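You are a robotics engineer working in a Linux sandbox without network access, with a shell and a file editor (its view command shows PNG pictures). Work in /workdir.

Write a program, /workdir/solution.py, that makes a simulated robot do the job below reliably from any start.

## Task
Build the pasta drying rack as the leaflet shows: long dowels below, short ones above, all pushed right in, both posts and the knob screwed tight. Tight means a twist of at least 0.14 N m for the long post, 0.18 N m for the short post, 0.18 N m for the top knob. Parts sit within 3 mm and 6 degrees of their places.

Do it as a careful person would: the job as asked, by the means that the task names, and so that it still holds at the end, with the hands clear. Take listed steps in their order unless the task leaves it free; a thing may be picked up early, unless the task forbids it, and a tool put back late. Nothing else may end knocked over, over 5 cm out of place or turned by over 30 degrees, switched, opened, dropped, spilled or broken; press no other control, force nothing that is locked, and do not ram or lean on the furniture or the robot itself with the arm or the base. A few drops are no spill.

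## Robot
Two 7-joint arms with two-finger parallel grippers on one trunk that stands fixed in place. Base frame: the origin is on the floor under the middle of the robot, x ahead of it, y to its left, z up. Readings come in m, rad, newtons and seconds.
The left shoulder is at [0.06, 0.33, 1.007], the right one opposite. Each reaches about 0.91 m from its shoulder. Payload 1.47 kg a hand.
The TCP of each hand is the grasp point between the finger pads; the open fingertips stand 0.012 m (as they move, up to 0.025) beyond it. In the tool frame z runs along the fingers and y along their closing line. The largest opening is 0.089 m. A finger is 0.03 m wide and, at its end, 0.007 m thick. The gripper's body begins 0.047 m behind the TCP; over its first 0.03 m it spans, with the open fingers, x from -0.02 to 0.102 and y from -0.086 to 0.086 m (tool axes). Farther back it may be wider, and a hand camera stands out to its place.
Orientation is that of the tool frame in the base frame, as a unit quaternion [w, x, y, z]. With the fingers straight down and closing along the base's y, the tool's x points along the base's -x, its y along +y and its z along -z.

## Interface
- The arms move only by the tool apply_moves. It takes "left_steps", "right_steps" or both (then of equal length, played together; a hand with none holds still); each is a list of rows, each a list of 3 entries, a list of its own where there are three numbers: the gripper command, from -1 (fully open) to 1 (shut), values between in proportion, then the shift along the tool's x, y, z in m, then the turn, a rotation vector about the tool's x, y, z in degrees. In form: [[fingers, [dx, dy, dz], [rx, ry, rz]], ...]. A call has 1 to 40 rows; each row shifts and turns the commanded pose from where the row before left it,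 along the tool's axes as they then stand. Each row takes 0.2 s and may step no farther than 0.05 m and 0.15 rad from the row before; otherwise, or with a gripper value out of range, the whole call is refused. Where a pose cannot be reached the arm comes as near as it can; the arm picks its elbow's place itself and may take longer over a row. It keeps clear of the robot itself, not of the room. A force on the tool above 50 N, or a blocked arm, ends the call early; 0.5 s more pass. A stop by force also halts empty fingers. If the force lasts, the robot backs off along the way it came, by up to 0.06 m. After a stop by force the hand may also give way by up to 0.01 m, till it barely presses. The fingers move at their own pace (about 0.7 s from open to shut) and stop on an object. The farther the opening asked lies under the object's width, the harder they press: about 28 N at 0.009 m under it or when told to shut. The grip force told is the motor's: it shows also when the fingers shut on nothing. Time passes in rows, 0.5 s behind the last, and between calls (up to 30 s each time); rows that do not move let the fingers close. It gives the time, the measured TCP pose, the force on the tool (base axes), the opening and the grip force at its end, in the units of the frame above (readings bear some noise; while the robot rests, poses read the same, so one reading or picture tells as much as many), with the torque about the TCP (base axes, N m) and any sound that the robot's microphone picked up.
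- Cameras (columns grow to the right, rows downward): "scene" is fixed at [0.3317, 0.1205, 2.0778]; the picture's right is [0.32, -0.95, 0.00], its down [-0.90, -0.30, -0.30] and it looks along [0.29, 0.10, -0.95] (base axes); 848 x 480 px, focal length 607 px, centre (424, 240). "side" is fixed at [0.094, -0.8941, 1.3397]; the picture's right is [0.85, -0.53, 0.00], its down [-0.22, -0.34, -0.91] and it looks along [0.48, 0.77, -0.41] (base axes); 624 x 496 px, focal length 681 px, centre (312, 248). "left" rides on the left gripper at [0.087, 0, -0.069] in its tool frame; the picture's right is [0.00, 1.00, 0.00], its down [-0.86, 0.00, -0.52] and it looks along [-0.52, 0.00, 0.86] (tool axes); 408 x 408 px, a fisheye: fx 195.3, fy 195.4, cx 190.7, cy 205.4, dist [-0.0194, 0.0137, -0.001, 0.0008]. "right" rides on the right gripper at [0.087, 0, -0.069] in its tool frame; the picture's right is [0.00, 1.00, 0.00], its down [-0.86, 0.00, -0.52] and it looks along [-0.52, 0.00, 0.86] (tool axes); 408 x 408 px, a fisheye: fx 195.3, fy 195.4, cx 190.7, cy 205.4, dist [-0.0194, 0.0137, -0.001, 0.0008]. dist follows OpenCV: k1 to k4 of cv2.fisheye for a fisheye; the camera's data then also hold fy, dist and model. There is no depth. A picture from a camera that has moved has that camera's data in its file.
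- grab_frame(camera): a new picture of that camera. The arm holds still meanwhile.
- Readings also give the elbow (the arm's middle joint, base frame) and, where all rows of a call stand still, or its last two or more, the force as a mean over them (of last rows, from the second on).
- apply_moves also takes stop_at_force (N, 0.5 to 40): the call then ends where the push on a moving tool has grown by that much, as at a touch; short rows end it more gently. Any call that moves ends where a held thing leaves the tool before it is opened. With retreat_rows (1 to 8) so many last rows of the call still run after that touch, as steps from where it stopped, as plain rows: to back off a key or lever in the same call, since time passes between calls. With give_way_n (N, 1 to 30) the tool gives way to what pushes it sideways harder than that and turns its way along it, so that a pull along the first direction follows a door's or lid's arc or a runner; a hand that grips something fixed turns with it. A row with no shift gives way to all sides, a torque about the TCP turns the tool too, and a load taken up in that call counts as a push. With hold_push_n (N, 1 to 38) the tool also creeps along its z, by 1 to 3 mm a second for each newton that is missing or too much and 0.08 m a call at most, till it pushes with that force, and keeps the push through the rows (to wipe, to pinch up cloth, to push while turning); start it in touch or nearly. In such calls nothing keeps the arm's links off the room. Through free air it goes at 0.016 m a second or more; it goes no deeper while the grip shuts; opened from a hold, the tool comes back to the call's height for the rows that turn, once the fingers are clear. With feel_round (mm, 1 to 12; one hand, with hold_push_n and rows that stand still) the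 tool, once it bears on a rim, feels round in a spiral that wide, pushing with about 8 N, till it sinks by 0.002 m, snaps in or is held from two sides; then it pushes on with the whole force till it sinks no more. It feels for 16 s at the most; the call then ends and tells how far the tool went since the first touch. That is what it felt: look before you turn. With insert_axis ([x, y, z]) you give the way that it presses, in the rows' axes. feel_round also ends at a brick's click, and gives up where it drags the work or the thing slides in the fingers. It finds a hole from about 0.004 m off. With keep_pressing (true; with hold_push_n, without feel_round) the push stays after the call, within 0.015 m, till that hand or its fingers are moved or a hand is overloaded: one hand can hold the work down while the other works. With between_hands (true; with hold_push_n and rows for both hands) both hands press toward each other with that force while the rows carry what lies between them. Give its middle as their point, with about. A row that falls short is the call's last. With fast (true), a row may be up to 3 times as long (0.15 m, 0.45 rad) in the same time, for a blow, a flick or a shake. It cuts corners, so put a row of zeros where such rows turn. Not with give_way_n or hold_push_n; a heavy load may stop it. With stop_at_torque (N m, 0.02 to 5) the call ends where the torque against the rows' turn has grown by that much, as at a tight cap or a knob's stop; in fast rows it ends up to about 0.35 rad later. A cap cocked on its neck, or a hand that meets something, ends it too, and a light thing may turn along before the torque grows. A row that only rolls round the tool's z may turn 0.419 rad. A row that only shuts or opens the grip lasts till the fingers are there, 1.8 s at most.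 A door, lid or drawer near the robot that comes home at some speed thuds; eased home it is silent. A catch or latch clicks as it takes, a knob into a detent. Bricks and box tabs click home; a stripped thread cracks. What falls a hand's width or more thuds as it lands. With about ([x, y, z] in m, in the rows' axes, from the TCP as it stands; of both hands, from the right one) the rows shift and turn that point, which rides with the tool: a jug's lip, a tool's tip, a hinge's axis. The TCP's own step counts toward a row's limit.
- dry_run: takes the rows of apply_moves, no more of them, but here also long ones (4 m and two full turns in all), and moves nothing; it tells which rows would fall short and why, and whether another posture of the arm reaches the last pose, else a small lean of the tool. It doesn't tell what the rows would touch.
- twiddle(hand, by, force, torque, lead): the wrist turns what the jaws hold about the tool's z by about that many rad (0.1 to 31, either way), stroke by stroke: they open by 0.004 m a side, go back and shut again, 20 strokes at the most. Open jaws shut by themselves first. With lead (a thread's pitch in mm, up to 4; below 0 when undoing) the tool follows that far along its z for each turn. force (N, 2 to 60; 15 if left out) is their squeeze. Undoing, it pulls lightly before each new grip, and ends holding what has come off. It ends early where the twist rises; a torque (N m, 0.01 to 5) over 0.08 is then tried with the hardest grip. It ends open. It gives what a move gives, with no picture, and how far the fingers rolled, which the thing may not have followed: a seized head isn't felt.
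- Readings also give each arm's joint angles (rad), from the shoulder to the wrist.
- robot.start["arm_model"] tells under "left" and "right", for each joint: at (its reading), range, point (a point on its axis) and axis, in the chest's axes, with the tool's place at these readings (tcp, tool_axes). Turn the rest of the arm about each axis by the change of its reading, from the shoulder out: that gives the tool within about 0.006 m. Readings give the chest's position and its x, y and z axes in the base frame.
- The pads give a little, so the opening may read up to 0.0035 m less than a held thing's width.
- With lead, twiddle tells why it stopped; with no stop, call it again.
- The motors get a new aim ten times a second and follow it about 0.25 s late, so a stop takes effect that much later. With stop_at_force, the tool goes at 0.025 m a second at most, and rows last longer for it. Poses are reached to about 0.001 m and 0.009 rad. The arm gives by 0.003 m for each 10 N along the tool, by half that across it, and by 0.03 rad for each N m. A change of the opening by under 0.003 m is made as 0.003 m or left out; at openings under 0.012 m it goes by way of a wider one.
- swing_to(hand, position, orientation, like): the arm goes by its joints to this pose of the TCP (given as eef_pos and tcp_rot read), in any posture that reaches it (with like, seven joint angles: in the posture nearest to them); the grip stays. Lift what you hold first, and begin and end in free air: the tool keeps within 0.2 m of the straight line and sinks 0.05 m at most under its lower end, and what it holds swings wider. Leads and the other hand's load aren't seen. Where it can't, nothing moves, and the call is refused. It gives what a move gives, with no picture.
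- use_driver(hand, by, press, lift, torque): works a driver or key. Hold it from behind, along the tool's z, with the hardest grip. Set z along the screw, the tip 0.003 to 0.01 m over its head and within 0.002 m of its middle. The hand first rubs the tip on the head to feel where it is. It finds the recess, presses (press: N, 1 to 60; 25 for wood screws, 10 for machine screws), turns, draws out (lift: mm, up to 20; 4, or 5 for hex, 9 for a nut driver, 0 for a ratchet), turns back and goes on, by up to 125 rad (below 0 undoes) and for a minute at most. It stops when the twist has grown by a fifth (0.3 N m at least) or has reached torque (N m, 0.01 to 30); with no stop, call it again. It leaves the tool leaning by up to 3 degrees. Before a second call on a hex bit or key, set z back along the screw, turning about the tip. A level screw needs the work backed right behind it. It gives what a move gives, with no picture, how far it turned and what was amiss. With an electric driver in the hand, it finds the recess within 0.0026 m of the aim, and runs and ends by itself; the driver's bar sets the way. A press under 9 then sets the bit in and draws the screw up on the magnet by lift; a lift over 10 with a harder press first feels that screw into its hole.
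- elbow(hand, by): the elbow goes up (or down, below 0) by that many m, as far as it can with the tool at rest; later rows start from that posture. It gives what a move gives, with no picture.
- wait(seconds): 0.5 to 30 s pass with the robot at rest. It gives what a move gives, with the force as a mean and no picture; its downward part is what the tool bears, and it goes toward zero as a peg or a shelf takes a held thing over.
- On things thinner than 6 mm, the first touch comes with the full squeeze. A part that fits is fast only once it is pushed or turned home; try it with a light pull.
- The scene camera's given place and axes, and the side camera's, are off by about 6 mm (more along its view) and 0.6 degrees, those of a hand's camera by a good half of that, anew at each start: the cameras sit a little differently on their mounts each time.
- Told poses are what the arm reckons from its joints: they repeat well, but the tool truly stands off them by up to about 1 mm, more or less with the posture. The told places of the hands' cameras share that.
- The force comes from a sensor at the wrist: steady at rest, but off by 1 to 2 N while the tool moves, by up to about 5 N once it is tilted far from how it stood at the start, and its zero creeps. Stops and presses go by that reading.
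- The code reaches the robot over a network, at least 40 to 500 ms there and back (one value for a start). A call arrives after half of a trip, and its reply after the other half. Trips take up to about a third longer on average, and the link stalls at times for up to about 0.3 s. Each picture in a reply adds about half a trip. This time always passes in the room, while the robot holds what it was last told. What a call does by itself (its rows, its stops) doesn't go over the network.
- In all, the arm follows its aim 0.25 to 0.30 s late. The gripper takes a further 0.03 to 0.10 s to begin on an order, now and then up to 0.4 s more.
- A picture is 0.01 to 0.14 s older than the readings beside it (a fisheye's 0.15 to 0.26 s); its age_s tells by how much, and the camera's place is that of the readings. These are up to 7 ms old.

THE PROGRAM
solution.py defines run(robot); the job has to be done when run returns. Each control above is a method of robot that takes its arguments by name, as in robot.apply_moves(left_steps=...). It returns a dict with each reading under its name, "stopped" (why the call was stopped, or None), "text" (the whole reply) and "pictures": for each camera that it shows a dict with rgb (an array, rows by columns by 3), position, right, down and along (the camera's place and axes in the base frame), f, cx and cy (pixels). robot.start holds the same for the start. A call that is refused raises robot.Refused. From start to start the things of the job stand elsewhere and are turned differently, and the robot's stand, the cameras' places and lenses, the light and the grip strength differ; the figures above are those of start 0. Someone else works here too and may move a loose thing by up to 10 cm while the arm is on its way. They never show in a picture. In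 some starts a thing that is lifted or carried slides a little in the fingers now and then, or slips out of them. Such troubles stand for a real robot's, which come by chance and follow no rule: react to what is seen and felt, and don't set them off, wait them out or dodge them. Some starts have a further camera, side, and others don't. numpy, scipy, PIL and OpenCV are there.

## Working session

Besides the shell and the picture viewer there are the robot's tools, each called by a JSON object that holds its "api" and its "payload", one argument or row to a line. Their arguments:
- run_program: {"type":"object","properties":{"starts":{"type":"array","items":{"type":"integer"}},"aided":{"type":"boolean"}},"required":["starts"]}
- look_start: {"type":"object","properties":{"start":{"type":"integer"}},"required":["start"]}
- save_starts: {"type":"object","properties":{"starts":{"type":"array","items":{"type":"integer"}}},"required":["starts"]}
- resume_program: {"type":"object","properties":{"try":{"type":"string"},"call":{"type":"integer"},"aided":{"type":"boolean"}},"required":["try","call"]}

Start 0 reads:
time: 0.0
left_eef_pos: [0.4457, 0.3126, 1.0338]
left_tcp_rot: [-0.001, 0.001, 1.0, 0.0]
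left_contact_force: [0.0, 0.0, 0.0]
left_ft_torque: [0.0, 0.0, 0.0]
left_grip_width: 0.0889
left_finger_force: 0.1
left_joint angles: [1.161, -0.559, -0.888, 2.145, -0.431, 1.393, -2.707]
left_elbow: [0.0469, 0.4631, 1.273]
right_eef_pos: [0.4917, -0.6124, 1.0042]
right_tcp_rot: [-0.001, 0.0, 1.0, 0.0]
right_contact_force: [0.0, 0.0, 0.0]
right_ft_torque: [0.0, 0.0, 0.0]
right_grip_width: 0.0889
right_finger_force: 0.1
right_joint angles: [-0.113, 0.152, -0.503, 1.77, 0.077, 1.239, 2.506]
right_elbow: [0.1461, -0.365, 1.29]
chest position: [-0.0002, -0.0, 1.0068]
chest axes: [[1.0, -0.0002, 0.0], [0.0002, 1.0, 0.0], [0.0, 0.0, 1.0]]
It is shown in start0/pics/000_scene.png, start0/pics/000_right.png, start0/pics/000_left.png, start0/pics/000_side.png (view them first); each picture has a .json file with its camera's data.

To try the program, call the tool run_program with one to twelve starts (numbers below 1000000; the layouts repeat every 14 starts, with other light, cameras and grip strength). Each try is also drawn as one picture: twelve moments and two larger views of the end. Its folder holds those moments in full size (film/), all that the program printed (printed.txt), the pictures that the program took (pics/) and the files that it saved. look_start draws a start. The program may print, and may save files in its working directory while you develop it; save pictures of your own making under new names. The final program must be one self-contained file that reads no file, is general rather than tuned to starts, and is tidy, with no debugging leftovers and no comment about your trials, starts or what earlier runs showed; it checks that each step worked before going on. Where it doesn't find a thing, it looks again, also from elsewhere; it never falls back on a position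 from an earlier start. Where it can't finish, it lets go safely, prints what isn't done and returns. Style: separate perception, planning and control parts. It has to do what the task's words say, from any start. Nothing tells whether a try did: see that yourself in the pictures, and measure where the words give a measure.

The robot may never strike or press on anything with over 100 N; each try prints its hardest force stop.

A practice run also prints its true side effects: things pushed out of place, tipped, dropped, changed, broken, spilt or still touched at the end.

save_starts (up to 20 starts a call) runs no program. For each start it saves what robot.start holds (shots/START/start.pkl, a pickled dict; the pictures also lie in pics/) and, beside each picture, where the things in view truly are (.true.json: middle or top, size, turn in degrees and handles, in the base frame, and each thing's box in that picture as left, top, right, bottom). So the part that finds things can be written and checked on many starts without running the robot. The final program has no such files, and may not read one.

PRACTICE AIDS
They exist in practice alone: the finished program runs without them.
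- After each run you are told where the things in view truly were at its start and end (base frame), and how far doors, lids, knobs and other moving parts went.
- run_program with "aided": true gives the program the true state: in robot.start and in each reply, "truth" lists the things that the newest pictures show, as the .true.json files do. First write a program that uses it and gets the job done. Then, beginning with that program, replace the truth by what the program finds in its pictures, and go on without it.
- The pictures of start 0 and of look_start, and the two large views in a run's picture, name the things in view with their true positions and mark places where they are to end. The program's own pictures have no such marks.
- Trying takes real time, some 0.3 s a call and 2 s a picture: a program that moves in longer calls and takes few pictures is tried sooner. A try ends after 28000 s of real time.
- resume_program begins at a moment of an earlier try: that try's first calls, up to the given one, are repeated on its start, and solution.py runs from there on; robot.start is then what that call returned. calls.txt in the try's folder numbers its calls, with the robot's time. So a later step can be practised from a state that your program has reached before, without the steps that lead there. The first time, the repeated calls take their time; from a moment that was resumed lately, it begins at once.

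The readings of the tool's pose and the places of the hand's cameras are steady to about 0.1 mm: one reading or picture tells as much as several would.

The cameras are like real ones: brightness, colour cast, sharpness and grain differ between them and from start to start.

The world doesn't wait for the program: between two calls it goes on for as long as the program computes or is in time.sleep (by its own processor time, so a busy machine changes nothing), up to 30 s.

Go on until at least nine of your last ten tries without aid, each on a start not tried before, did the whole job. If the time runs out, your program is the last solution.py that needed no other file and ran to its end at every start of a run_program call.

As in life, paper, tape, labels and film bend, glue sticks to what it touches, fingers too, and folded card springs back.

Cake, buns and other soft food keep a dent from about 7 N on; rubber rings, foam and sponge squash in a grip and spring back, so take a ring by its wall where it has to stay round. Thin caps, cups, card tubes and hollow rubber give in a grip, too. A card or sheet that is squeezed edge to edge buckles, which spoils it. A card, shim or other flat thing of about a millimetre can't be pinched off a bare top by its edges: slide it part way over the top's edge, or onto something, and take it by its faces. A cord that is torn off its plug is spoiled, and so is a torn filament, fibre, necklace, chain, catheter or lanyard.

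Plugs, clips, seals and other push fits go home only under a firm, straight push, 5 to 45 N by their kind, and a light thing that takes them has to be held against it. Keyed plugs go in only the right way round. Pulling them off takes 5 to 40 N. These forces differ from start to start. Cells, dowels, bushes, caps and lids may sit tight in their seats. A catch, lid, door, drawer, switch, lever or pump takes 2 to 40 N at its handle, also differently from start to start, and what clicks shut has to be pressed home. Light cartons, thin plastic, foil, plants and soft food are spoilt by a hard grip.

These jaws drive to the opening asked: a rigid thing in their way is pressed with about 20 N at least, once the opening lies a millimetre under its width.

```bash
cd /workdir; ls -laR . | head -50; nproc; free -g; python3 -c "import numpy, scipy, cv2, PIL; print(numpy.__version__, scipy.__version__, cv2.__version__, PIL.__version__)"; python3 --version
```

```text
.:
total 16
drwxr-xr-x  4 agent agent 4096 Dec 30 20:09 .
drwxr-xr-x 22 root  root  4096 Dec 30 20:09 ..
drwxr-xr-x  2 agent agent 4096 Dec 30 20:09 pics
drwxr-xr-x  3 agent agent 4096 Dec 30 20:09 start0

./pics:
total 8
drwxr-xr-x 2 agent agent 4096 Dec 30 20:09 .
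drwxr-xr-x 4 agent agent 4096 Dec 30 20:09 ..

./start0:
total 12
drwxr-xr-x 3 agent agent 4096 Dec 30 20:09 .
drwxr-xr-x 4 agent agent 4096 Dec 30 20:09 ..
drwxr-xr-x 2 agent agent 4096 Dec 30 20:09 pics

./start0/pics:
total 1548
drwxr-xr-x 2 agent agent   4096 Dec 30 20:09 .
drwxr-xr-x 3 agent agent   4096 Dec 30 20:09 ..
-rw-r--r-- 1 agent agent    272 Jan  1  1970 000_left.json
-rw-r--r-- 1 agent agent 249929 Jan  1  1970 000_left.png
-rw-r--r-- 1 agent agent    271 Jan  1  1970 000_right.json
-rw-r--r-- 1 agent agent 224214 Jan  1  1970 000_right.png
-rw-r--r-- 1 agent agent    197 Jan  1  1970 000_scene.json
-rw-r--r-- 1 agent agent 598678 Jan  1  1970 000_scene.png
-rw-r--r-- 1 agent agent    198 Jan  1  1970 000_side.json
-rw-r--r-- 1 agent agent 475264 Jan  1  1970 000_side.png
2
               total        used        free      shared  buff/cache   available
Mem:               3           0           3           0           0           3
Swap:              0           0           0
2.3.5 1.16.1 4.12.0 12.3.0
Python 3.13.15
```

View /workdir/start0/pics/000_scene.png

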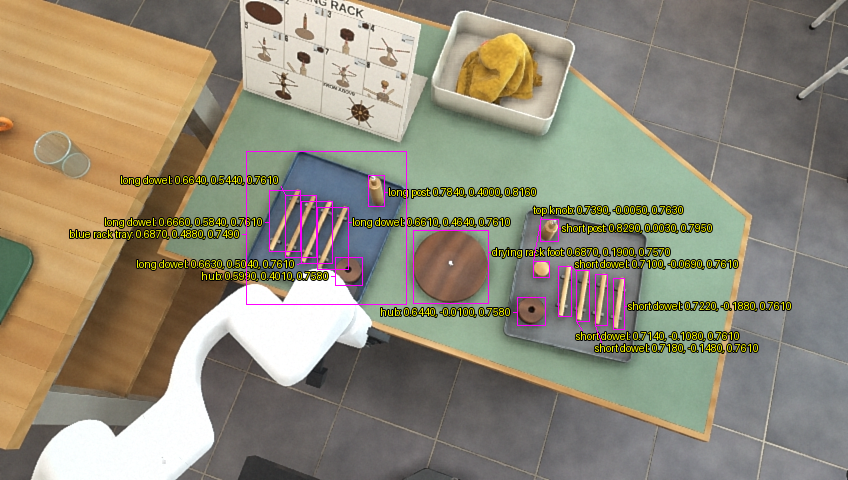

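View /workdir/start0/pics/000_right.png

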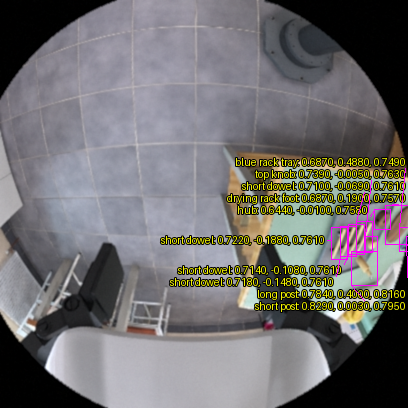

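View /workdir/start0/pics/000_left.png

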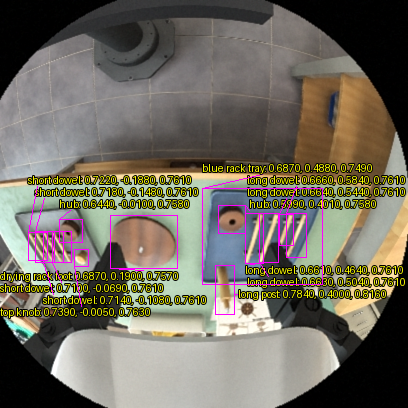

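View /workdir/start0/pics/000_side.png

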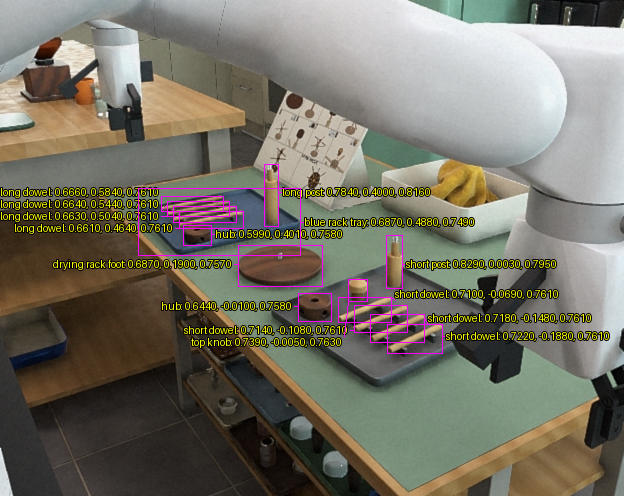

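{"api": "save_starts", "payload": {
  "starts": [0,1,2,3,4,5,6,7,8,9,10,11,12,13]
}}

```text
shots/0: start.pkl, pics/000_scene.true.json, pics/000_right.true.json, pics/000_left.true.json, pics/000_side.true.json
shots/1: start.pkl, pics/000_scene.true.json, pics/000_right.true.json, pics/000_left.true.json, pics/000_side.true.json
shots/2: start.pkl, pics/000_scene.true.json, pics/000_right.true.json, pics/000_left.true.json, pics/000_side.true.json
shots/3: start.pkl, pics/000_scene.true.json, pics/000_right.true.json, pics/000_left.true.json, pics/000_side.true.json
shots/4: start.pkl, pics/000_scene.true.json, pics/000_right.true.json, pics/000_left.true.json, pics/000_side.true.json
shots/5: start.pkl, pics/000_scene.true.json, pics/000_right.true.json, pics/000_left.true.json, pics/000_side.true.json
shots/6: start.pkl, pics/000_scene.true.json, pics/000_right.true.json, pics/000_left.true.json, pics/000_side.true.json
shots/7: start.pkl, pics/000_scene.true.json, pics/000_right.true.json, pics/000_left.true.json, pics/000_side.true.json
shots/8: start.pkl, pics/000_scene.true.json, pics/000_right.true.json, pics/000_left.true.json, pics/000_side.true.json
shots/9: start.pkl, pics/000_scene.true.json, pics/000_right.true.json, pics/000_left.true.json, pics/000_side.true.json
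shots/10: start.pkl, pics/000_scene.true.json, pics/000_right.true.json, pics/000_left.true.json, pics/000_side.true.json
shots/11: start.pkl, pics/000_scene.true.json, pics/000_right.true.json, pics/000_left.true.json, pics/000_side.true.json
shots/12: start.pkl, pics/000_scene.true.json, pics/000_right.true.json, pics/000_left.true.json, pics/000_side.true.json
shots/13: start.pkl, pics/000_scene.true.json, pics/000_right.true.json, pics/000_left.true.json, pics/000_side.true.json
```

```bash
cd /workdir; cat start0/pics/*.json; ls -R shots | head -40
```

```text
{"position": [0.3589, 0.3119, 1.1028], "right": [0.0021, 1.0, 0.0006], "down": [0.8567, -0.0021, 0.5159], "along": [0.5159, -0.0006, -0.8567], "f": 195.3, "cx": 190.7, "cy": 205.4, "fy": 195.4, "dist": [-0.0194, 0.0137, -0.001, 0.0008], "model": "fisheye", "age_s": 0.188}{"position": [0.405, -0.6124, 1.0737], "right": [0.0003, 1.0, 0.0006], "down": [0.8563, -0.0005, 0.5164], "along": [0.5164, 0.0004, -0.8563], "f": 195.3, "cx": 190.7, "cy": 205.4, "fy": 195.4, "dist": [-0.0194, 0.0137, -0.001, 0.0008], "model": "fisheye", "age_s": 0.193}{"position": [0.3317, 0.1205, 2.0778], "right": [0.3169, -0.9485, 0.0], "down": [-0.9037, -0.302, -0.3034], "along": [0.2878, 0.0962, -0.9529], "f": 606.8, "cx": 424.0, "cy": 240.0, "age_s": 0.079}{"position": [0.094, -0.8941, 1.3397], "right": [0.8481, -0.5298, 0.0], "down": [-0.2153, -0.3447, -0.9137], "along": [0.4841, 0.7749, -0.4064], "f": 681.4, "cx": 312.0, "cy": 248.0, "age_s": 0.107}shots:
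0
1
10
11
12
13
2
3
4
5
6
7
8
9

shots/0:
pics
start.pkl

shots/0/pics:
000_left.json
000_left.png
000_left.true.json
000_right.json
000_right.png
000_right.true.json
000_scene.json
000_scene.png
000_scene.true.json
000_side.json
000_side.png
000_side.true.json

shots/1:
pics
start.pkl

shots/1/pics:
000_left.json
```

```bash
cd /workdir; cat shots/0/pics/000_scene.true.json; echo; python3 -c "
import pickle
d=pickle.load(open('shots/0/start.pkl','rb'))
for k,v in d.items():
    if k=='pictures':
        for c,p in v.items(): print(c,{a:(b.shape if hasattr(b,'shape') and b.ndim==3 else b) for a,b in p.items()})
    else: print(k,repr(v))
"
```

```text
{"time_s": 0.0, "things": [{"name": "drying rack foot", "centre": [0.687, 0.19, 0.757], "size": [0.17, 0.17, 0.034], "yaw": 170.0, "tilt": 0, "foot_top_z": [0.74, 0.774], "box": [413, 230, 488, 303]}, {"name": "hub", "centre": [0.599, 0.401, 0.758], "size": [0.058, 0.058, 0.026], "yaw": -92.0, "tilt": 0, "foot_top_z": [0.745, 0.771], "box": [335, 257, 362, 285]}, {"name": "long dowel", "centre": [0.661, 0.464, 0.761], "size": [0.01, 0.01, 0.155], "yaw": -92.0, "tilt": 90, "foot_top_z": [0.756, 0.766], "box": [317, 207, 348, 269]}, {"name": "long dowel", "centre": [0.663, 0.504, 0.761], "size": [0.01, 0.01, 0.155], "yaw": -92.0, "tilt": 90, "foot_top_z": [0.756, 0.766], "box": [301, 201, 332, 263]}, {"name": "long dowel", "centre": [0.664, 0.544, 0.761], "size": [0.01, 0.01, 0.155], "yaw": -92.0, "tilt": 90, "foot_top_z": [0.756, 0.766], "box": [285, 195, 316, 257]}, {"name": "long dowel", "centre": [0.666, 0.584, 0.761], "size": [0.01, 0.01, 0.155], "yaw": -92.0, "tilt": 90, "foot_top_z": [0.756, 0.766], "box": [269, 190, 300, 251]}, {"name": "hub", "centre": [0.644, -0.01, 0.758], "size": [0.058, 0.058, 0.026], "yaw": -84.0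, "tilt": 0, "foot_top_z": [0.745, 0.771], "box": [517, 297, 545, 325]}, {"name": "short dowel", "centre": [0.71, -0.069, 0.761], "size": [0.01, 0.01, 0.115], "yaw": -84.0, "tilt": 90, "foot_top_z": [0.756, 0.766], "box": [558, 266, 571, 316]}, {"name": "short dowel", "centre": [0.714, -0.108, 0.761], "size": [0.01, 0.01, 0.115], "yaw": -84.0, "tilt": 90, "foot_top_z": [0.756, 0.766], "box": [576, 270, 589, 321]}, {"name": "short dowel", "centre": [0.718, -0.148, 0.761], "size": [0.01, 0.01, 0.115], "yaw": -84.0, "tilt": 90, "foot_top_z": [0.756, 0.766], "box": [595, 274, 607, 325]}, {"name": "short dowel", "centre": [0.722, -0.188, 0.761], "size": [0.01, 0.01, 0.115], "yaw": -84.0, "tilt": 90, "foot_top_z": [0.756, 0.766], "box": [613, 278, 624, 329]}, {"name": "long post", "centre": [0.784, 0.4, 0.816], "size": [0.028, 0.028, 0.143], "yaw": -92.0, "tilt": 0, "foot_top_z": [0.745, 0.888], "box": [368, 175, 384, 206]}, {"name": "short post", "centre": [0.829, 0.003, 0.795], "size": [0.028, 0.028, 0.1], "yaw": -84.0, "tilt": 0, "foot_top_z": [0.745, 0.845], "box": [540, 219, 558, 241]}, {"name": "top knob", "centre": [0.739, -0.005, 0.763], "size": [0.034, 0.034, 0.036], "yaw": -84.0, "tilt": 0, "foot_top_z": [0.745, 0.781], "box": [533, 261, 549, 277]}, {"name": "blue rack tray", "centre": [0.687, 0.488, 0.749], "size": [0.28, 0.3, 0.018], "yaw": -92.0, "tilt": 0, "foot_top_z": [0.74, 0.758], "box": [246, 151, 406, 304]}]}
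stopped None
text 'time: 0.0\nleft_eef_pos: [0.4457, 0.3126, 1.0338]\nleft_tcp_rot: [-0.001, 0.001, 1.0, 0.0]\nleft_contact_force: [0.0, 0.0, 0.0]\nleft_ft_torque: [0.0, 0.0, 0.0]\nleft_grip_width: 0.0889\nleft_finger_force: 0.1\nleft_joint angles: [1.161, -0.559, -0.888, 2.145, -0.431, 1.393, -2.707]\nleft_elbow: [0.0469, 0.4631, 1.273]\nright_eef_pos: [0.4917, -0.6124, 1.0042]\nright_tcp_rot: [-0.001, 0.0, 1.0, 0.0]\nright_contact_force: [0.0, 0.0, 0.0]\nright_ft_torque: [0.0, 0.0, 0.0]\nright_grip_width: 0.0889\nright_finger_force: 0.1\nright_joint angles: [-0.113, 0.152, -0.503, 1.77, 0.077, 1.239, 2.506]\nright_elbow: [0.1461, -0.365, 1.29]\nchest position: [-0.0002, -0.0, 1.0068]\nchest axes: [[1.0, -0.0002, 0.0], [0.0002, 1.0, 0.0], [0.0, 0.0, 1.0]]'
time 0.0
left_eef_pos [0.4457, 0.3126, 1.0338]
left_tcp_rot [-0.001, 0.001, 1.0, 0.0]
left_contact_force [0.0, 0.0, 0.0]
left_ft_torque [0.0, 0.0, 0.0]
left_grip_width 0.0889
left_finger_force 0.1
left_joint angles [1.161, -0.559, -0.888, 2.145, -0.431, 1.393, -2.707]
left_elbow [0.0469, 0.4631, 1.273]
right_eef_pos [0.4917, -0.6124, 1.0042]
right_tcp_rot [-0.001, 0.0, 1.0, 0.0]
right_contact_force [0.0, 0.0, 0.0]
right_ft_torque [0.0, 0.0, 0.0]
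right_grip_width 0.0889
right_finger_force 0.1
right_joint angles [-0.113, 0.152, -0.503, 1.77, 0.077, 1.239, 2.506]
right_elbow [0.1461, -0.365, 1.29]
chest position [-0.0002, -0.0, 1.0068]
chest axes [[1.0, -0.0002, 0.0], [0.0002, 1.0, 0.0], [0.0, 0.0, 1.0]]
scene {'position': array([0.3317, 0.1205, 2.0778]), 'right': array([ 0.3169, -0.9485,  0.    ]), 'down': array([-0.9037, -0.302 , -0.3034]), 'along': array([ 0.2878,  0.0962, -0.9529]), 'f': 606.8, 'cx': 424.0, 'cy': 240.0, 'age_s': 0.079, 'rgb': (480, 848, 3)}
right {'position': array([ 0.405 , -0.6124,  1.0737]), 'right': array([3.e-04, 1.e+00, 6.e-04]), 'down': array([ 8.563e-01, -5.000e-04,  5.164e-01]), 'along': array([ 5.164e-01,  4.000e-04, -8.563e-01]), 'f': 195.3, 'cx': 190.7, 'cy': 205.4, 'fy': 195.4, 'dist': array([-0.0194,  0.0137, -0.001 ,  0.0008]), 'model': 'fisheye', 'age_s': 0.193, 'rgb': (408, 408, 3)}
left {'position': array([0.3589, 0.3119, 1.1028]), 'right': array([2.1e-03, 1.0e+00, 6.0e-04]), 'down': array([ 0.8567, -0.0021,  0.5159]), 'along': array([ 5.159e-01, -6.000e-04, -8.567e-01]), 'f': 195.3, 'cx': 190.7, 'cy': 205.4, 'fy': 195.4, 'dist': array([-0.0194,  0.0137, -0.001 ,  0.0008]), 'model': 'fisheye', 'age_s': 0.188, 'rgb': (408, 408, 3)}
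side {'position': array([ 0.094 , -0.8941,  1.3397]), 'right': array([ 0.8481, -0.5298,  0.    ]), 'down': array([-0.2153, -0.3447, -0.9137]), 'along': array([ 0.4841,  0.7749, -0.4064]), 'f': 681.4, 'cx': 312.0, 'cy': 248.0, 'age_s': 0.107, 'rgb': (496, 624, 3)}
arm_model {'left': {'at': [1.16099, -0.5592, -0.8889, 2.14466, -0.43162, 1.39207, -2.70648], 'range': [[-3.05433, 3.05433], [-2.02458, 2.05949], [-3.05433, 3.05433], [-0.05236, 3.15905], [-3.05433, 3.05433], [-1.65806, 3.10669], [-3.05433, 3.05433]], 'point': [[0.06, 0.33, 0.0], [0.06, 0.33, 0.0], [-0.0019, 0.4726, 0.2484], [0.0466, 0.4631, 0.2659], [0.3771, 0.3447, 0.2737], [0.3771, 0.3447, 0.2737], [0.4458, 0.3126, 0.1766]], 'axis': [[0.0, 0.0, -1.0], [0.9172, 0.3985, 0.0], [0.2114, -0.4866, -0.8477], [0.3159, 0.8547, -0.4119], [-0.8915, 0.4159, 0.1794], [0.4227, 0.9063, -0.0004], [0.0017, -0.0004, 1.0]], 'slides': [False, False, False, False, False, False, False], 'tcp': [0.4456, 0.3127, 0.0268], 'tool_axes': [[-1.0, 0.0014, 0.0017], [0.0014, 1.0, 0.0004], [-0.0017, 0.0004, -1.0]]}, 'right': {'at': [-0.11257, 0.15202, -0.50213, 1.77011, 0.07697, 1.23988, 2.50612], 'range': [[-3.05433, 3.05433], [-2.02458, 2.05949], [-3.05433, 3.05433], [-0.05236, 3.15905], [-3.05433, 3.05433], [-1.65806, 3.10669], [-3.05433, 3.05433]], 'point': [[0.06, -0.33, 0.0], [0.06, -0.33, 0.0], [0.1041, -0.335, 0.2896], [0.1465, -0.3652, 0.2826], [0.431, -0.5674, 0.2441], [0.431, -0.5674, 0.2441], [0.4921, -0.6124, 0.147]], 'axis': [[0.0, 0.0, 1.0], [0.1124, 0.9937, 0.0], [0.1505, -0.017, 0.9885], [0.5712, 0.8176, -0.0729], [0.7611, -0.5608, -0.3259], [0.5931, 0.8051, -0.0003], [-0.001, 0.0004, -1.0]], 'slides': [False, False, False, False, False, False, False], 'tcp': [0.4919, -0.6124, -0.0028], 'tool_axes': [[-1.0, -0.0005, 0.001], [-0.0005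, 1.0, 0.0004], [-0.001, 0.0004, -1.0]]}}
```

```bash
cd /workdir; python3 -c "
import pickle,json
import numpy as np
from PIL import Image
ims=[]
for s in range(14):
    d=pickle.load(open(f'shots/{s}/start.pkl','rb'))
    print(s, list(d['pictures']), d['left_eef_pos'], d['right_eef_pos'], d['chest position'], d['pictures']['scene']['position'], d['pictures']['scene']['rgb'].shape, d['pictures']['scene']['f'], d['pictures']['left']['rgb'].shape,d['pictures']['left']['f'])
    t=json.load(open(f'shots/{s}/pics/000_scene.true.json'))
    for th in t['things']:
        print('    ',th['name'],th['centre'],th['size'],th['yaw'],th['tilt'],th['foot_top_z'])
    ims.append(d['pictures']['scene']['rgb'])
"

```

```text
0 ['scene', 'right', 'left', 'side'] [0.4457, 0.3126, 1.0338] [0.4917, -0.6124, 1.0042] [-0.0002, -0.0, 1.0068] [0.3317 0.1205 2.0778] (480, 848, 3) 606.8 (408, 408, 3) 195.3
     drying rack foot [0.687, 0.19, 0.757] [0.17, 0.17, 0.034] 170.0 0 [0.74, 0.774]
     hub [0.599, 0.401, 0.758] [0.058, 0.058, 0.026] -92.0 0 [0.745, 0.771]
     long dowel [0.661, 0.464, 0.761] [0.01, 0.01, 0.155] -92.0 90 [0.756, 0.766]
     long dowel [0.663, 0.504, 0.761] [0.01, 0.01, 0.155] -92.0 90 [0.756, 0.766]
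     long dowel [0.664, 0.544, 0.761] [0.01, 0.01, 0.155] -92.0 90 [0.756, 0.766]
     long dowel [0.666, 0.584, 0.761] [0.01, 0.01, 0.155] -92.0 90 [0.756, 0.766]
     hub [0.644, -0.01, 0.758] [0.058, 0.058, 0.026] -84.0 0 [0.745, 0.771]
     short dowel [0.71, -0.069, 0.761] [0.01, 0.01, 0.115] -84.0 90 [0.756, 0.766]
     short dowel [0.714, -0.108, 0.761] [0.01, 0.01, 0.115] -84.0 90 [0.756, 0.766]
     short dowel [0.718, -0.148, 0.761] [0.01, 0.01, 0.115] -84.0 90 [0.756, 0.766]
     short dowel [0.722, -0.188, 0.761] [0.01, 0.01, 0.115] -84.0 90 [0.756, 0.766]
     long post [0.784, 0.4, 0.816] [0.028, 0.028, 0.143] -92.0 0 [0.745, 0.888]
     short post [0.829, 0.003, 0.795] [0.028, 0.028, 0.1] -84.0 0 [0.745, 0.845]
     top knob [0.739, -0.005, 0.763] [0.034, 0.034, 0.036] -84.0 0 [0.745, 0.781]
     blue rack tray [0.687, 0.488, 0.749] [0.28, 0.3, 0.018] -92.0 0 [0.74, 0.758]
1 ['scene', 'right', 'left', 'side'] [0.4217, 0.1913, 1.0355] [0.4692, -0.6443, 0.9916] [-0.0, 0.0, 1.0072] [0.303  0.1161 2.0647] (480, 848, 3) 632.0 (408, 408, 3) 195.3
     drying rack foot [0.702, 0.139, 0.757] [0.17, 0.17, 0.034] -87.0 0 [0.74, 0.774]
     hub [0.617, 0.328, 0.758] [0.058, 0.058, 0.026] -86.0 0 [0.745, 0.771]
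     long dowel [0.672, 0.397, 0.761] [0.01, 0.01, 0.155] -86.0 90 [0.756, 0.766]
     long dowel [0.669, 0.437, 0.761] [0.01, 0.01, 0.155] -86.0 90 [0.756, 0.766]
     long dowel [0.667, 0.477, 0.761] [0.01, 0.01, 0.155] -86.0 90 [0.756, 0.766]
     long dowel [0.664, 0.517, 0.761] [0.01, 0.01, 0.155] -86.0 90 [0.756, 0.766]
     hub [0.61, -0.055, 0.758] [0.058, 0.058, 0.026] -90.0 0 [0.745, 0.771]
     short dowel [0.67, -0.12, 0.761] [0.01, 0.01, 0.115] -90.0 90 [0.756, 0.766]
     short dowel [0.67, -0.16, 0.761] [0.01, 0.01, 0.115] -90.0 90 [0.756, 0.766]
     short dowel [0.67, -0.2, 0.761] [0.01, 0.01, 0.115] -90.0 90 [0.756, 0.766]
     short dowel [0.67, -0.24, 0.761] [0.01, 0.01, 0.115] -90.0 90 [0.756, 0.766]
     long post [0.801, 0.346, 0.816] [0.028, 0.028, 0.143] -86.0 0 [0.745, 0.888]
     short post [0.795, -0.06, 0.795] [0.028, 0.028, 0.1] -90.0 0 [0.745, 0.845]
     top knob [0.705, -0.06, 0.763] [0.034, 0.034, 0.036] -90.0 0 [0.745, 0.781]
2 ['scene', 'right', 'left', 'side'] [0.492, 0.311, 1.0257] [0.4253, -0.1819, 1.0752] [0.0001, -0.0002, 1.0071] [0.4642 0.5036 1.8728] (480, 848, 3) 576.6 (408, 408, 3) 195.3
     drying rack foot [0.696, 0.122, 0.757] [0.17, 0.17, 0.034] -79.0 0 [0.74, 0.774]
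     hub [0.626, 0.318, 0.758] [0.058, 0.058, 0.026] -88.0 0 [0.745, 0.771]
     long dowel [0.684, 0.385, 0.761] [0.01, 0.01, 0.155] -88.0 90 [0.756, 0.766]
     long dowel [0.682, 0.425, 0.761] [0.01, 0.01, 0.155] -88.0 90 [0.756, 0.766]
     long dowel [0.681, 0.465, 0.761] [0.01, 0.01, 0.155] -88.0 90 [0.756, 0.766]
     long dowel [0.679, 0.505, 0.761] [0.01, 0.01, 0.155] -88.0 90 [0.756, 0.766]
     hub [0.676, -0.05, 0.758] [0.058, 0.058, 0.026] -94.0 0 [0.745, 0.771]
     short dowel [0.731, -0.119, 0.761] [0.01, 0.01, 0.115] -94.0 90 [0.756, 0.766]
     short dowel [0.729, -0.159, 0.761] [0.01, 0.01, 0.115] -94.0 90 [0.756, 0.766]
     short dowel [0.726, -0.199, 0.761] [0.01, 0.01, 0.115] -94.0 90 [0.756, 0.766]
     short dowel [0.723, -0.238, 0.761] [0.01, 0.01, 0.115] -94.0 90 [0.756, 0.766]
     long post [0.811, 0.33, 0.816] [0.028, 0.028, 0.143] -88.0 0 [0.745, 0.888]
     short post [0.86, -0.067, 0.795] [0.028, 0.028, 0.1] -94.0 0 [0.745, 0.845]
     top knob [0.77, -0.061, 0.763] [0.034, 0.034, 0.036] -94.0 0 [0.745, 0.781]
     blue rack tray [0.708, 0.411, 0.749] [0.28, 0.3, 0.018] -88.0 0 [0.74, 0.758]
3 ['scene', 'right', 'left', 'side'] [0.4522, 0.0983, 1.0367] [0.4423, -0.2647, 1.086] [-0.0001, -0.0, 1.007] [0.4371 0.1754 1.9202] (480, 848, 3) 614.4 (408, 408, 3) 195.3
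     drying rack foot [0.703, -0.012, 0.757] [0.17, 0.17, 0.034] 43.0 0 [0.74, 0.774]
     hub [0.62, 0.205, 0.758] [0.058, 0.058, 0.026] -88.0 0 [0.745, 0.771]
     long dowel [0.678, 0.272, 0.761] [0.01, 0.01, 0.155] -88.0 90 [0.756, 0.766]
     long dowel [0.677, 0.312, 0.761] [0.01, 0.01, 0.155] -88.0 90 [0.756, 0.766]
     long dowel [0.676, 0.352, 0.761] [0.01, 0.01, 0.155] -88.0 90 [0.756, 0.766]
     long dowel [0.675, 0.392, 0.761] [0.01, 0.01, 0.155] -88.0 90 [0.756, 0.766]
     hub [0.61, -0.205, 0.758] [0.058, 0.058, 0.026] -90.0 0 [0.745, 0.771]
     short dowel [0.67, -0.27, 0.761] [0.01, 0.01, 0.115] -90.0 90 [0.756, 0.766]
     short dowel [0.67, -0.31, 0.761] [0.01, 0.01, 0.115] -90.0 90 [0.756, 0.766]
     short dowel [0.67, -0.35, 0.761] [0.01, 0.01, 0.115] -90.0 90 [0.756, 0.766]
     short dowel [0.67, -0.39, 0.761] [0.01, 0.01, 0.115] -90.0 90 [0.756, 0.766]
     long post [0.805, 0.216, 0.816] [0.028, 0.028, 0.143] -88.0 0 [0.745, 0.888]
     short post [0.795, -0.21, 0.795] [0.028, 0.028, 0.1] -90.0 0 [0.745, 0.845]
     top knob [0.705, -0.21, 0.763] [0.034, 0.034, 0.036] -90.0 0 [0.745, 0.781]
     grey rack tray [0.695, -0.295, 0.749] [0.28, 0.3, 0.018] -90.0 0 [0.74, 0.758]
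     blue rack tray [0.702, 0.298, 0.749] [0.28, 0.3, 0.018] -88.0 0 [0.74, 0.758]
4 ['scene', 'right', 'left', 'side'] [0.3046, 0.6472, 1.0762] [0.4399, -0.1437, 1.0338] [-0.0001, 0.0002, 1.0069] [0.4186 0.5268 1.9144] (480, 848, 3) 659.4 (408, 408, 3) 195.3
     drying rack foot [0.709, 0.187, 0.757] [0.17, 0.17, 0.034] 137.0 0 [0.74, 0.774]
     hub [0.624, 0.386, 0.758] [0.058, 0.058, 0.026] -93.0 0 [0.745, 0.771]
     long dowel [0.688, 0.448, 0.761] [0.01, 0.01, 0.155] -93.0 90 [0.756, 0.766]
     long dowel [0.69, 0.488, 0.761] [0.01, 0.01, 0.155] -93.0 90 [0.756, 0.766]
     long dowel [0.693, 0.528, 0.761] [0.01, 0.01, 0.155] -93.0 90 [0.756, 0.766]
     long dowel [0.695, 0.568, 0.761] [0.01, 0.01, 0.155] -93.0 90 [0.756, 0.766]
     hub [0.619, -0.006, 0.758] [0.058, 0.058, 0.026] -90.0 0 [0.745, 0.771]
     short dowel [0.678, -0.072, 0.761] [0.01, 0.01, 0.115] -90.0 90 [0.756, 0.766]
     short dowel [0.678, -0.112, 0.761] [0.01, 0.01, 0.115] -90.0 90 [0.756, 0.766]
     short dowel [0.678, -0.152, 0.761] [0.01, 0.01, 0.115] -90.0 90 [0.756, 0.766]
     short dowel [0.677, -0.192, 0.761] [0.01, 0.01, 0.115] -90.0 90 [0.756, 0.766]
     long post [0.809, 0.381, 0.816] [0.028, 0.028, 0.143] -93.0 0 [0.745, 0.888]
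     short post [0.804, -0.013, 0.795] [0.028, 0.028, 0.1] -90.0 0 [0.745, 0.845]
     top knob [0.714, -0.012, 0.763] [0.034, 0.034, 0.036] -90.0 0 [0.745, 0.781]
     grey rack tray [0.703, -0.097, 0.749] [0.28, 0.3, 0.018] -90.0 0 [0.74, 0.758]
5 ['scene', 'right', 'left', 'side'] [0.4548, 0.2787, 1.0555] [0.4445, -0.13, 1.0561] [-0.0002, 0.0001, 1.007] [0.3092 0.4141 1.8782] (480, 848, 3) 656.2 (408, 408, 3) 195.3
     drying rack foot [0.687, 0.186, 0.757] [0.17, 0.17, 0.034] -92.0 0 [0.74, 0.774]
     hub [0.613, 0.412, 0.758] [0.058, 0.058, 0.026] -98.0 0 [0.745, 0.771]
     long dowel [0.681, 0.468, 0.761] [0.01, 0.01, 0.155] -98.0 90 [0.756, 0.766]
     long dowel [0.687, 0.508, 0.761] [0.01, 0.01, 0.155] -98.0 90 [0.756, 0.766]
     long dowel [0.692, 0.547, 0.761] [0.01, 0.01, 0.155] -98.0 90 [0.756, 0.766]
     long dowel [0.697, 0.587, 0.761] [0.01, 0.01, 0.155] -98.0 90 [0.756, 0.766]
     hub [0.608, -0.013, 0.758] [0.058, 0.058, 0.026] -87.0 0 [0.745, 0.771]
     short dowel [0.671, -0.075, 0.761] [0.01, 0.01, 0.115] -87.0 90 [0.756, 0.766]
     short dowel [0.673, -0.115, 0.761] [0.01, 0.01, 0.115] -87.0 90 [0.756, 0.766]
     short dowel [0.675, -0.154, 0.761] [0.01, 0.01, 0.115] -87.0 90 [0.756, 0.766]
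     short dowel [0.677, -0.194, 0.761] [0.01, 0.01, 0.115] -87.0 90 [0.756, 0.766]
     long post [0.797, 0.392, 0.816] [0.028, 0.028, 0.143] -98.0 0 [0.745, 0.888]
     short post [0.793, -0.008, 0.795] [0.028, 0.028, 0.1] -87.0 0 [0.745, 0.845]
     top knob [0.703, -0.013, 0.763] [0.034, 0.034, 0.036] -87.0 0 [0.745, 0.781]
     grey rack tray [0.697, -0.098, 0.749] [0.28, 0.3, 0.018] -87.0 0 [0.74, 0.758]
6 ['scene', 'right', 'left', 'side'] [0.3785, 0.102, 1.0908] [0.4112, -0.211, 1.08] [0.0, -0.0, 1.0069] [0.3988 0.3595 1.8764] (480, 848, 3) 636.7 (408, 408, 3) 195.3
     drying rack foot [0.692, 0.055, 0.757] [0.17, 0.17, 0.034] 117.0 0 [0.74, 0.774]
     hub [0.63, 0.255, 0.758] [0.058, 0.058, 0.026] -91.0 0 [0.745, 0.771]
     long dowel [0.691, 0.319, 0.761] [0.01, 0.01, 0.155] -91.0 90 [0.756, 0.766]
     long dowel [0.692, 0.359, 0.761] [0.01, 0.01, 0.155] -91.0 90 [0.756, 0.766]
     long dowel [0.692, 0.399, 0.761] [0.01, 0.01, 0.155] -91.0 90 [0.756, 0.766]
     long dowel [0.693, 0.439, 0.761] [0.01, 0.01, 0.155] -91.0 90 [0.756, 0.766]
     hub [0.611, -0.167, 0.758] [0.058, 0.058, 0.026] -83.0 0 [0.745, 0.771]
     short dowel [0.679, -0.224, 0.761] [0.01, 0.01, 0.115] -83.0 90 [0.756, 0.766]
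     short dowel [0.683, -0.264, 0.761] [0.01, 0.01, 0.115] -83.0 90 [0.756, 0.766]
     short dowel [0.688, -0.304, 0.761] [0.01, 0.01, 0.115] -83.0 90 [0.756, 0.766]
     short dowel [0.693, -0.343, 0.761] [0.01, 0.01, 0.115] -83.0 90 [0.756, 0.766]
     long post [0.815, 0.257, 0.816] [0.028, 0.028, 0.143] -91.0 0 [0.745, 0.888]
     short post [0.796, -0.15, 0.795] [0.028, 0.028, 0.1] -83.0 0 [0.745, 0.845]
     top knob [0.706, -0.161, 0.763] [0.034, 0.034, 0.036] -83.0 0 [0.745, 0.781]
     grey rack tray [0.706, -0.246, 0.749] [0.28, 0.3, 0.018] -83.0 0 [0.74, 0.758]
7 ['scene', 'right', 'left', 'side'] [0.4703, 0.6434, 1.0534] [0.4003, -0.2326, 1.0475] [0.0002, 0.0, 1.0069] [0.3686 0.3844 1.8616] (480, 848, 3) 657.9 (408, 408, 3) 195.3
     drying rack foot [0.677, 0.011, 0.757] [0.17, 0.17, 0.034] 163.0 0 [0.74, 0.774]
     hub [0.649, 0.206, 0.758] [0.058, 0.058, 0.026] -90.0 0 [0.745, 0.771]
     long dowel [0.709, 0.271, 0.761] [0.01, 0.01, 0.155] -90.0 90 [0.756, 0.766]
     long dowel [0.709, 0.311, 0.761] [0.01, 0.01, 0.155] -90.0 90 [0.756, 0.766]
     long dowel [0.71, 0.351, 0.761] [0.01, 0.01, 0.155] -90.0 90 [0.756, 0.766]
     long dowel [0.71, 0.391, 0.761] [0.01, 0.01, 0.155] -90.0 90 [0.756, 0.766]
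     hub [0.67, -0.188, 0.758] [0.058, 0.058, 0.026] -100.0 0 [0.745, 0.771]
     short dowel [0.718, -0.263, 0.761] [0.01, 0.01, 0.115] -100.0 90 [0.756, 0.766]
     short dowel [0.711, -0.302, 0.761] [0.01, 0.01, 0.115] -100.0 90 [0.756, 0.766]
     short dowel [0.705, -0.342, 0.761] [0.01, 0.01, 0.115] -100.0 90 [0.756, 0.766]
     short dowel [0.698, -0.381, 0.761] [0.01, 0.01, 0.115] -100.0 90 [0.756, 0.766]
     long post [0.834, 0.211, 0.816] [0.028, 0.028, 0.143] -90.0 0 [0.745, 0.888]
     short post [0.852, -0.225, 0.795] [0.028, 0.028, 0.1] -100.0 0 [0.745, 0.845]
     top knob [0.763, -0.21, 0.763] [0.034, 0.034, 0.036] -100.0 0 [0.745, 0.781]
     juice glass [0.6, 0.8, 0.945] [0.072, 0.068, 0.09] -90.0 0 [0.9, 0.99]
8 ['scene', 'right', 'left', 'side'] [0.4579, 0.2429, 1.0106] [0.4469, -0.1204, 1.0437] [0.0002, -0.0002, 1.0071] [0.3994 0.2272 1.9056] (480, 848, 3) 659.4 (408, 408, 3) 195.3
     drying rack foot [0.691, 0.124, 0.757] [0.17, 0.17, 0.034] -77.0 0 [0.74, 0.774]
     hub [0.604, 0.346, 0.758] [0.058, 0.058, 0.026] -87.0 0 [0.745, 0.771]
     long dowel [0.66, 0.414, 0.761] [0.01, 0.01, 0.155] -87.0 90 [0.756, 0.766]
     long dowel [0.657, 0.454, 0.761] [0.01, 0.01, 0.155] -87.0 90 [0.756, 0.766]
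     long dowel [0.655, 0.494, 0.761] [0.01, 0.01, 0.155] -87.0 90 [0.756, 0.766]
     long dowel [0.652, 0.534, 0.761] [0.01, 0.01, 0.155] -87.0 90 [0.756, 0.766]
     hub [0.629, -0.053, 0.758] [0.058, 0.058, 0.026] -94.0 0 [0.745, 0.771]
     short dowel [0.685, -0.122, 0.761] [0.01, 0.01, 0.115] -94.0 90 [0.756, 0.766]
     short dowel [0.682, -0.162, 0.761] [0.01, 0.01, 0.115] -94.0 90 [0.756, 0.766]
     short dowel [0.68, -0.202, 0.761] [0.01, 0.01, 0.115] -94.0 90 [0.756, 0.766]
     short dowel [0.677, -0.242, 0.761] [0.01, 0.01, 0.115] -94.0 90 [0.756, 0.766]
     long post [0.788, 0.362, 0.816] [0.028, 0.028, 0.143] -87.0 0 [0.745, 0.888]
     short post [0.813, -0.07, 0.795] [0.028, 0.028, 0.1] -94.0 0 [0.745, 0.845]
     top knob [0.724, -0.064, 0.763] [0.034, 0.034, 0.036] -94.0 0 [0.745, 0.781]
     grey rack tray [0.708, -0.148, 0.749] [0.28, 0.3, 0.018] -94.0 0 [0.74, 0.758]
     blue rack tray [0.683, 0.441, 0.749] [0.28, 0.3, 0.018] -87.0 0 [0.74, 0.758]
9 ['scene', 'right', 'left', 'side'] [0.485, 0.2239, 1.0037] [0.3432, -0.6133, 1.0197] [0.0, -0.0001, 1.007] [0.3465 0.3332 1.9683] (480, 848, 3) 659.4 (408, 408, 3) 195.3
     drying rack foot [0.715, 0.052, 0.757] [0.17, 0.17, 0.034] -154.0 0 [0.74, 0.774]
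     hub [0.65, 0.242, 0.758] [0.058, 0.058, 0.026] -89.0 0 [0.745, 0.771]
     long dowel [0.709, 0.307, 0.761] [0.01, 0.01, 0.155] -89.0 90 [0.756, 0.766]
     long dowel [0.709, 0.347, 0.761] [0.01, 0.01, 0.155] -89.0 90 [0.756, 0.766]
     long dowel [0.708, 0.387, 0.761] [0.01, 0.01, 0.155] -89.0 90 [0.756, 0.766]
     long dowel [0.708, 0.427, 0.761] [0.01, 0.01, 0.155] -89.0 90 [0.756, 0.766]
     hub [0.637, -0.145, 0.758] [0.058, 0.058, 0.026] -94.0 0 [0.745, 0.771]
     short dowel [0.692, -0.214, 0.761] [0.01, 0.01, 0.115] -94.0 90 [0.756, 0.766]
     short dowel [0.69, -0.254, 0.761] [0.01, 0.01, 0.115] -94.0 90 [0.756, 0.766]
     short dowel [0.687, -0.294, 0.761] [0.01, 0.01, 0.115] -94.0 90 [0.756, 0.766]
     short dowel [0.684, -0.334, 0.761] [0.01, 0.01, 0.115] -94.0 90 [0.756, 0.766]
     long post [0.835, 0.249, 0.816] [0.028, 0.028, 0.143] -89.0 0 [0.745, 0.888]
     short post [0.822, -0.163, 0.795] [0.028, 0.028, 0.1] -94.0 0 [0.745, 0.845]
     top knob [0.732, -0.157, 0.763] [0.034, 0.034, 0.036] -94.0 0 [0.745, 0.781]
     blue rack tray [0.734, 0.333, 0.749] [0.28, 0.3, 0.018] -89.0 0 [0.74, 0.758]
10 ['scene', 'right', 'left', 'side'] [0.4518, 0.1035, 1.014] [0.3201, -0.6346, 1.0517] [0.0, -0.0, 1.0068] [ 0.3384 -0.4001  1.9486] (480, 848, 3) 506.7 (408, 408, 3) 195.3
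     drying rack foot [0.698, -0.01, 0.757] [0.17, 0.17, 0.034] -99.0 0 [0.74, 0.774]
     hub [0.61, 0.205, 0.758] [0.058, 0.058, 0.026] -90.0 0 [0.745, 0.771]
     long dowel [0.67, 0.27, 0.761] [0.01, 0.01, 0.155] -90.0 90 [0.756, 0.766]
     long dowel [0.67, 0.31, 0.761] [0.01, 0.01, 0.155] -90.0 90 [0.756, 0.766]
     long dowel [0.67, 0.35, 0.761] [0.01, 0.01, 0.155] -90.0 90 [0.756, 0.766]
     long dowel [0.67, 0.39, 0.761] [0.01, 0.01, 0.155] -90.0 90 [0.756, 0.766]
     hub [0.651, -0.197, 0.758] [0.058, 0.058, 0.026] -98.0 0 [0.745, 0.771]
     short dowel [0.702, -0.269, 0.761] [0.01, 0.01, 0.115] -98.0 90 [0.756, 0.766]
     short dowel [0.696, -0.309, 0.761] [0.01, 0.01, 0.115] -98.0 90 [0.756, 0.766]
     short dowel [0.691, -0.348, 0.761] [0.01, 0.01, 0.115] -98.0 90 [0.756, 0.766]
     short dowel [0.686, -0.388, 0.761] [0.01, 0.01, 0.115] -98.0 90 [0.756, 0.766]
     long post [0.795, 0.21, 0.816] [0.028, 0.028, 0.143] -90.0 0 [0.745, 0.888]
     short post [0.834, -0.226, 0.795] [0.028, 0.028, 0.1] -98.0 0 [0.745, 0.845]
     top knob [0.744, -0.214, 0.763] [0.034, 0.034, 0.036] -98.0 0 [0.745, 0.781]
     blue rack tray [0.695, 0.295, 0.749] [0.28, 0.3, 0.018] -90.0 0 [0.74, 0.758]
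11 ['scene', 'right', 'left', 'side'] [0.4422, 0.1362, 1.037] [0.4018, -0.2291, 1.0522] [0.0, 0.0, 1.007] [0.3857 0.1007 1.8991] (480, 848, 3) 659.4 (408, 408, 3) 195.3
     drying rack foot [0.695, 0.037, 0.757] [0.17, 0.17, 0.034] 177.0 0 [0.74, 0.774]
     hub [0.614, 0.232, 0.758] [0.058, 0.058, 0.026] -86.0 0 [0.745, 0.771]
     long dowel [0.67, 0.301, 0.761] [0.01, 0.01, 0.155] -86.0 90 [0.756, 0.766]
     long dowel [0.667, 0.341, 0.761] [0.01, 0.01, 0.155] -86.0 90 [0.756, 0.766]
     long dowel [0.664, 0.381, 0.761] [0.01, 0.01, 0.155] -86.0 90 [0.756, 0.766]
     long dowel [0.662, 0.421, 0.761] [0.01, 0.01, 0.155] -86.0 90 [0.756, 0.766]
     hub [0.644, -0.143, 0.758] [0.058, 0.058, 0.026] -100.0 0 [0.745, 0.771]
     short dowel [0.691, -0.217, 0.761] [0.01, 0.01, 0.115] -100.0 90 [0.756, 0.766]
     short dowel [0.684, -0.256, 0.761] [0.01, 0.01, 0.115] -100.0 90 [0.756, 0.766]
     short dowel [0.677, -0.296, 0.761] [0.01, 0.01, 0.115] -100.0 90 [0.756, 0.766]
     short dowel [0.67, -0.335, 0.761] [0.01, 0.01, 0.115] -100.0 90 [0.756, 0.766]
     long post [0.798, 0.249, 0.816] [0.028, 0.028, 0.143] -86.0 0 [0.745, 0.888]
     short post [0.825, -0.18, 0.795] [0.028, 0.028, 0.1] -100.0 0 [0.745, 0.845]
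     top knob [0.736, -0.164, 0.763] [0.034, 0.034, 0.036] -100.0 0 [0.745, 0.781]
     blue rack tray [0.693, 0.328, 0.749] [0.28, 0.3, 0.018] -86.0 0 [0.74, 0.758]
     grey rack tray [0.712, -0.246, 0.749] [0.28, 0.3, 0.018] -100.0 0 [0.74, 0.758]
12 ['scene', 'right', 'left', 'side'] [0.4006, 0.2317, 1.092] [0.5037, -0.0988, 1.0366] [0.0, 0.0003, 1.0072] [0.1824 0.4913 2.1877] (480, 848, 3) 659.4 (408, 408, 3) 195.3
     drying rack foot [0.72, 0.155, 0.757] [0.17, 0.17, 0.034] -176.0 0 [0.74, 0.774]
     hub [0.606, 0.361, 0.758] [0.058, 0.058, 0.026] -98.0 0 [0.745, 0.771]
     long dowel [0.674, 0.417, 0.761] [0.01, 0.01, 0.155] -98.0 90 [0.756, 0.766]
     long dowel [0.68, 0.457, 0.761] [0.01, 0.01, 0.155] -98.0 90 [0.756, 0.766]
     long dowel [0.685, 0.496, 0.761] [0.01, 0.01, 0.155] -98.0 90 [0.756, 0.766]
     long dowel [0.691, 0.536, 0.761] [0.01, 0.01, 0.155] -98.0 90 [0.756, 0.766]
     hub [0.61, -0.055, 0.758] [0.058, 0.058, 0.026] -90.0 0 [0.745, 0.771]
     short dowel [0.67, -0.12, 0.761] [0.01, 0.01, 0.115] -90.0 90 [0.756, 0.766]
     short dowel [0.67, -0.16, 0.761] [0.01, 0.01, 0.115] -90.0 90 [0.756, 0.766]
     short dowel [0.67, -0.2, 0.761] [0.01, 0.01, 0.115] -90.0 90 [0.756, 0.766]
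     short dowel [0.67, -0.24, 0.761] [0.01, 0.01, 0.115] -90.0 90 [0.756, 0.766]
     long post [0.79, 0.34, 0.816] [0.028, 0.028, 0.143] -98.0 0 [0.745, 0.888]
     short post [0.795, -0.06, 0.795] [0.028, 0.028, 0.1] -90.0 0 [0.745, 0.845]
     top knob [0.705, -0.06, 0.763] [0.034, 0.034, 0.036] -90.0 0 [0.745, 0.781]
     grey rack tray [0.695, -0.145, 0.749] [0.28, 0.3, 0.018] -90.0 0 [0.74, 0.758]
13 ['scene', 'right', 'left', 'side'] [0.4338, 0.1615, 1.0112] [0.4452, -0.1265, 1.0595] [0.0, -0.0, 1.0069] [0.3734 0.133  1.8901] (480, 848, 3) 659.4 (408, 408, 3) 195.3
     drying rack foot [0.733, 0.12, 0.757] [0.17, 0.17, 0.034] 166.0 0 [0.74, 0.774]
     hub [0.615, 0.309, 0.758] [0.058, 0.058, 0.026] -89.0 0 [0.745, 0.771]
     long dowel [0.674, 0.375, 0.761] [0.01, 0.01, 0.155] -89.0 90 [0.756, 0.766]
     long dowel [0.674, 0.415, 0.761] [0.01, 0.01, 0.155] -89.0 90 [0.756, 0.766]
     long dowel [0.673, 0.455, 0.761] [0.01, 0.01, 0.155] -89.0 90 [0.756, 0.766]
     long dowel [0.673, 0.495, 0.761] [0.01, 0.01, 0.155] -89.0 90 [0.756, 0.766]
     hub [0.657, -0.091, 0.758] [0.058, 0.058, 0.026] -104.0 0 [0.745, 0.771]
     short dowel [0.699, -0.169, 0.761] [0.01, 0.01, 0.115] -104.0 90 [0.756, 0.766]
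     short dowel [0.689, -0.208, 0.761] [0.01, 0.01, 0.115] -104.0 90 [0.756, 0.766]
     short dowel [0.68, -0.246, 0.761] [0.01, 0.01, 0.115] -104.0 90 [0.756, 0.766]
     short dowel [0.67, -0.285, 0.761] [0.01, 0.01, 0.115] -104.0 90 [0.756, 0.766]
     long post [0.8, 0.316, 0.816] [0.028, 0.028, 0.143] -89.0 0 [0.745, 0.888]
     short post [0.835, -0.141, 0.795] [0.028, 0.028, 0.1] -104.0 0 [0.745, 0.845]
     top knob [0.748, -0.119, 0.763] [0.034, 0.034, 0.036] -104.0 0 [0.745, 0.781]
     grey rack tray [0.717, -0.199, 0.749] [0.28, 0.3, 0.018] -104.0 0 [0.74, 0.758]
     blue rack tray [0.699, 0.4, 0.749] [0.28, 0.3, 0.018] -89.0 0 [0.74, 0.758]
```

```bash
cd /workdir; mkdir -p view; python3 -c "
import pickle,json
import numpy as np
from PIL import Image
ims=[]
for s in range(14):
    d=pickle.load(open(f'shots/{s}/start.pkl','rb'))
    ims.append(d['pictures']['scene']['rgb'])
for k in range(0,14,6):
    sub=ims[k:k+6]
    while len(sub)<6: sub.append(np.zeros_like(ims[0]))
    m=np.vstack([np.hstack(sub[i:i+2]) for i in range(0,6,2)])
    Image.fromarray(m).save(f'view/scenes{k}.png')
"

```

```text
(no output)
```

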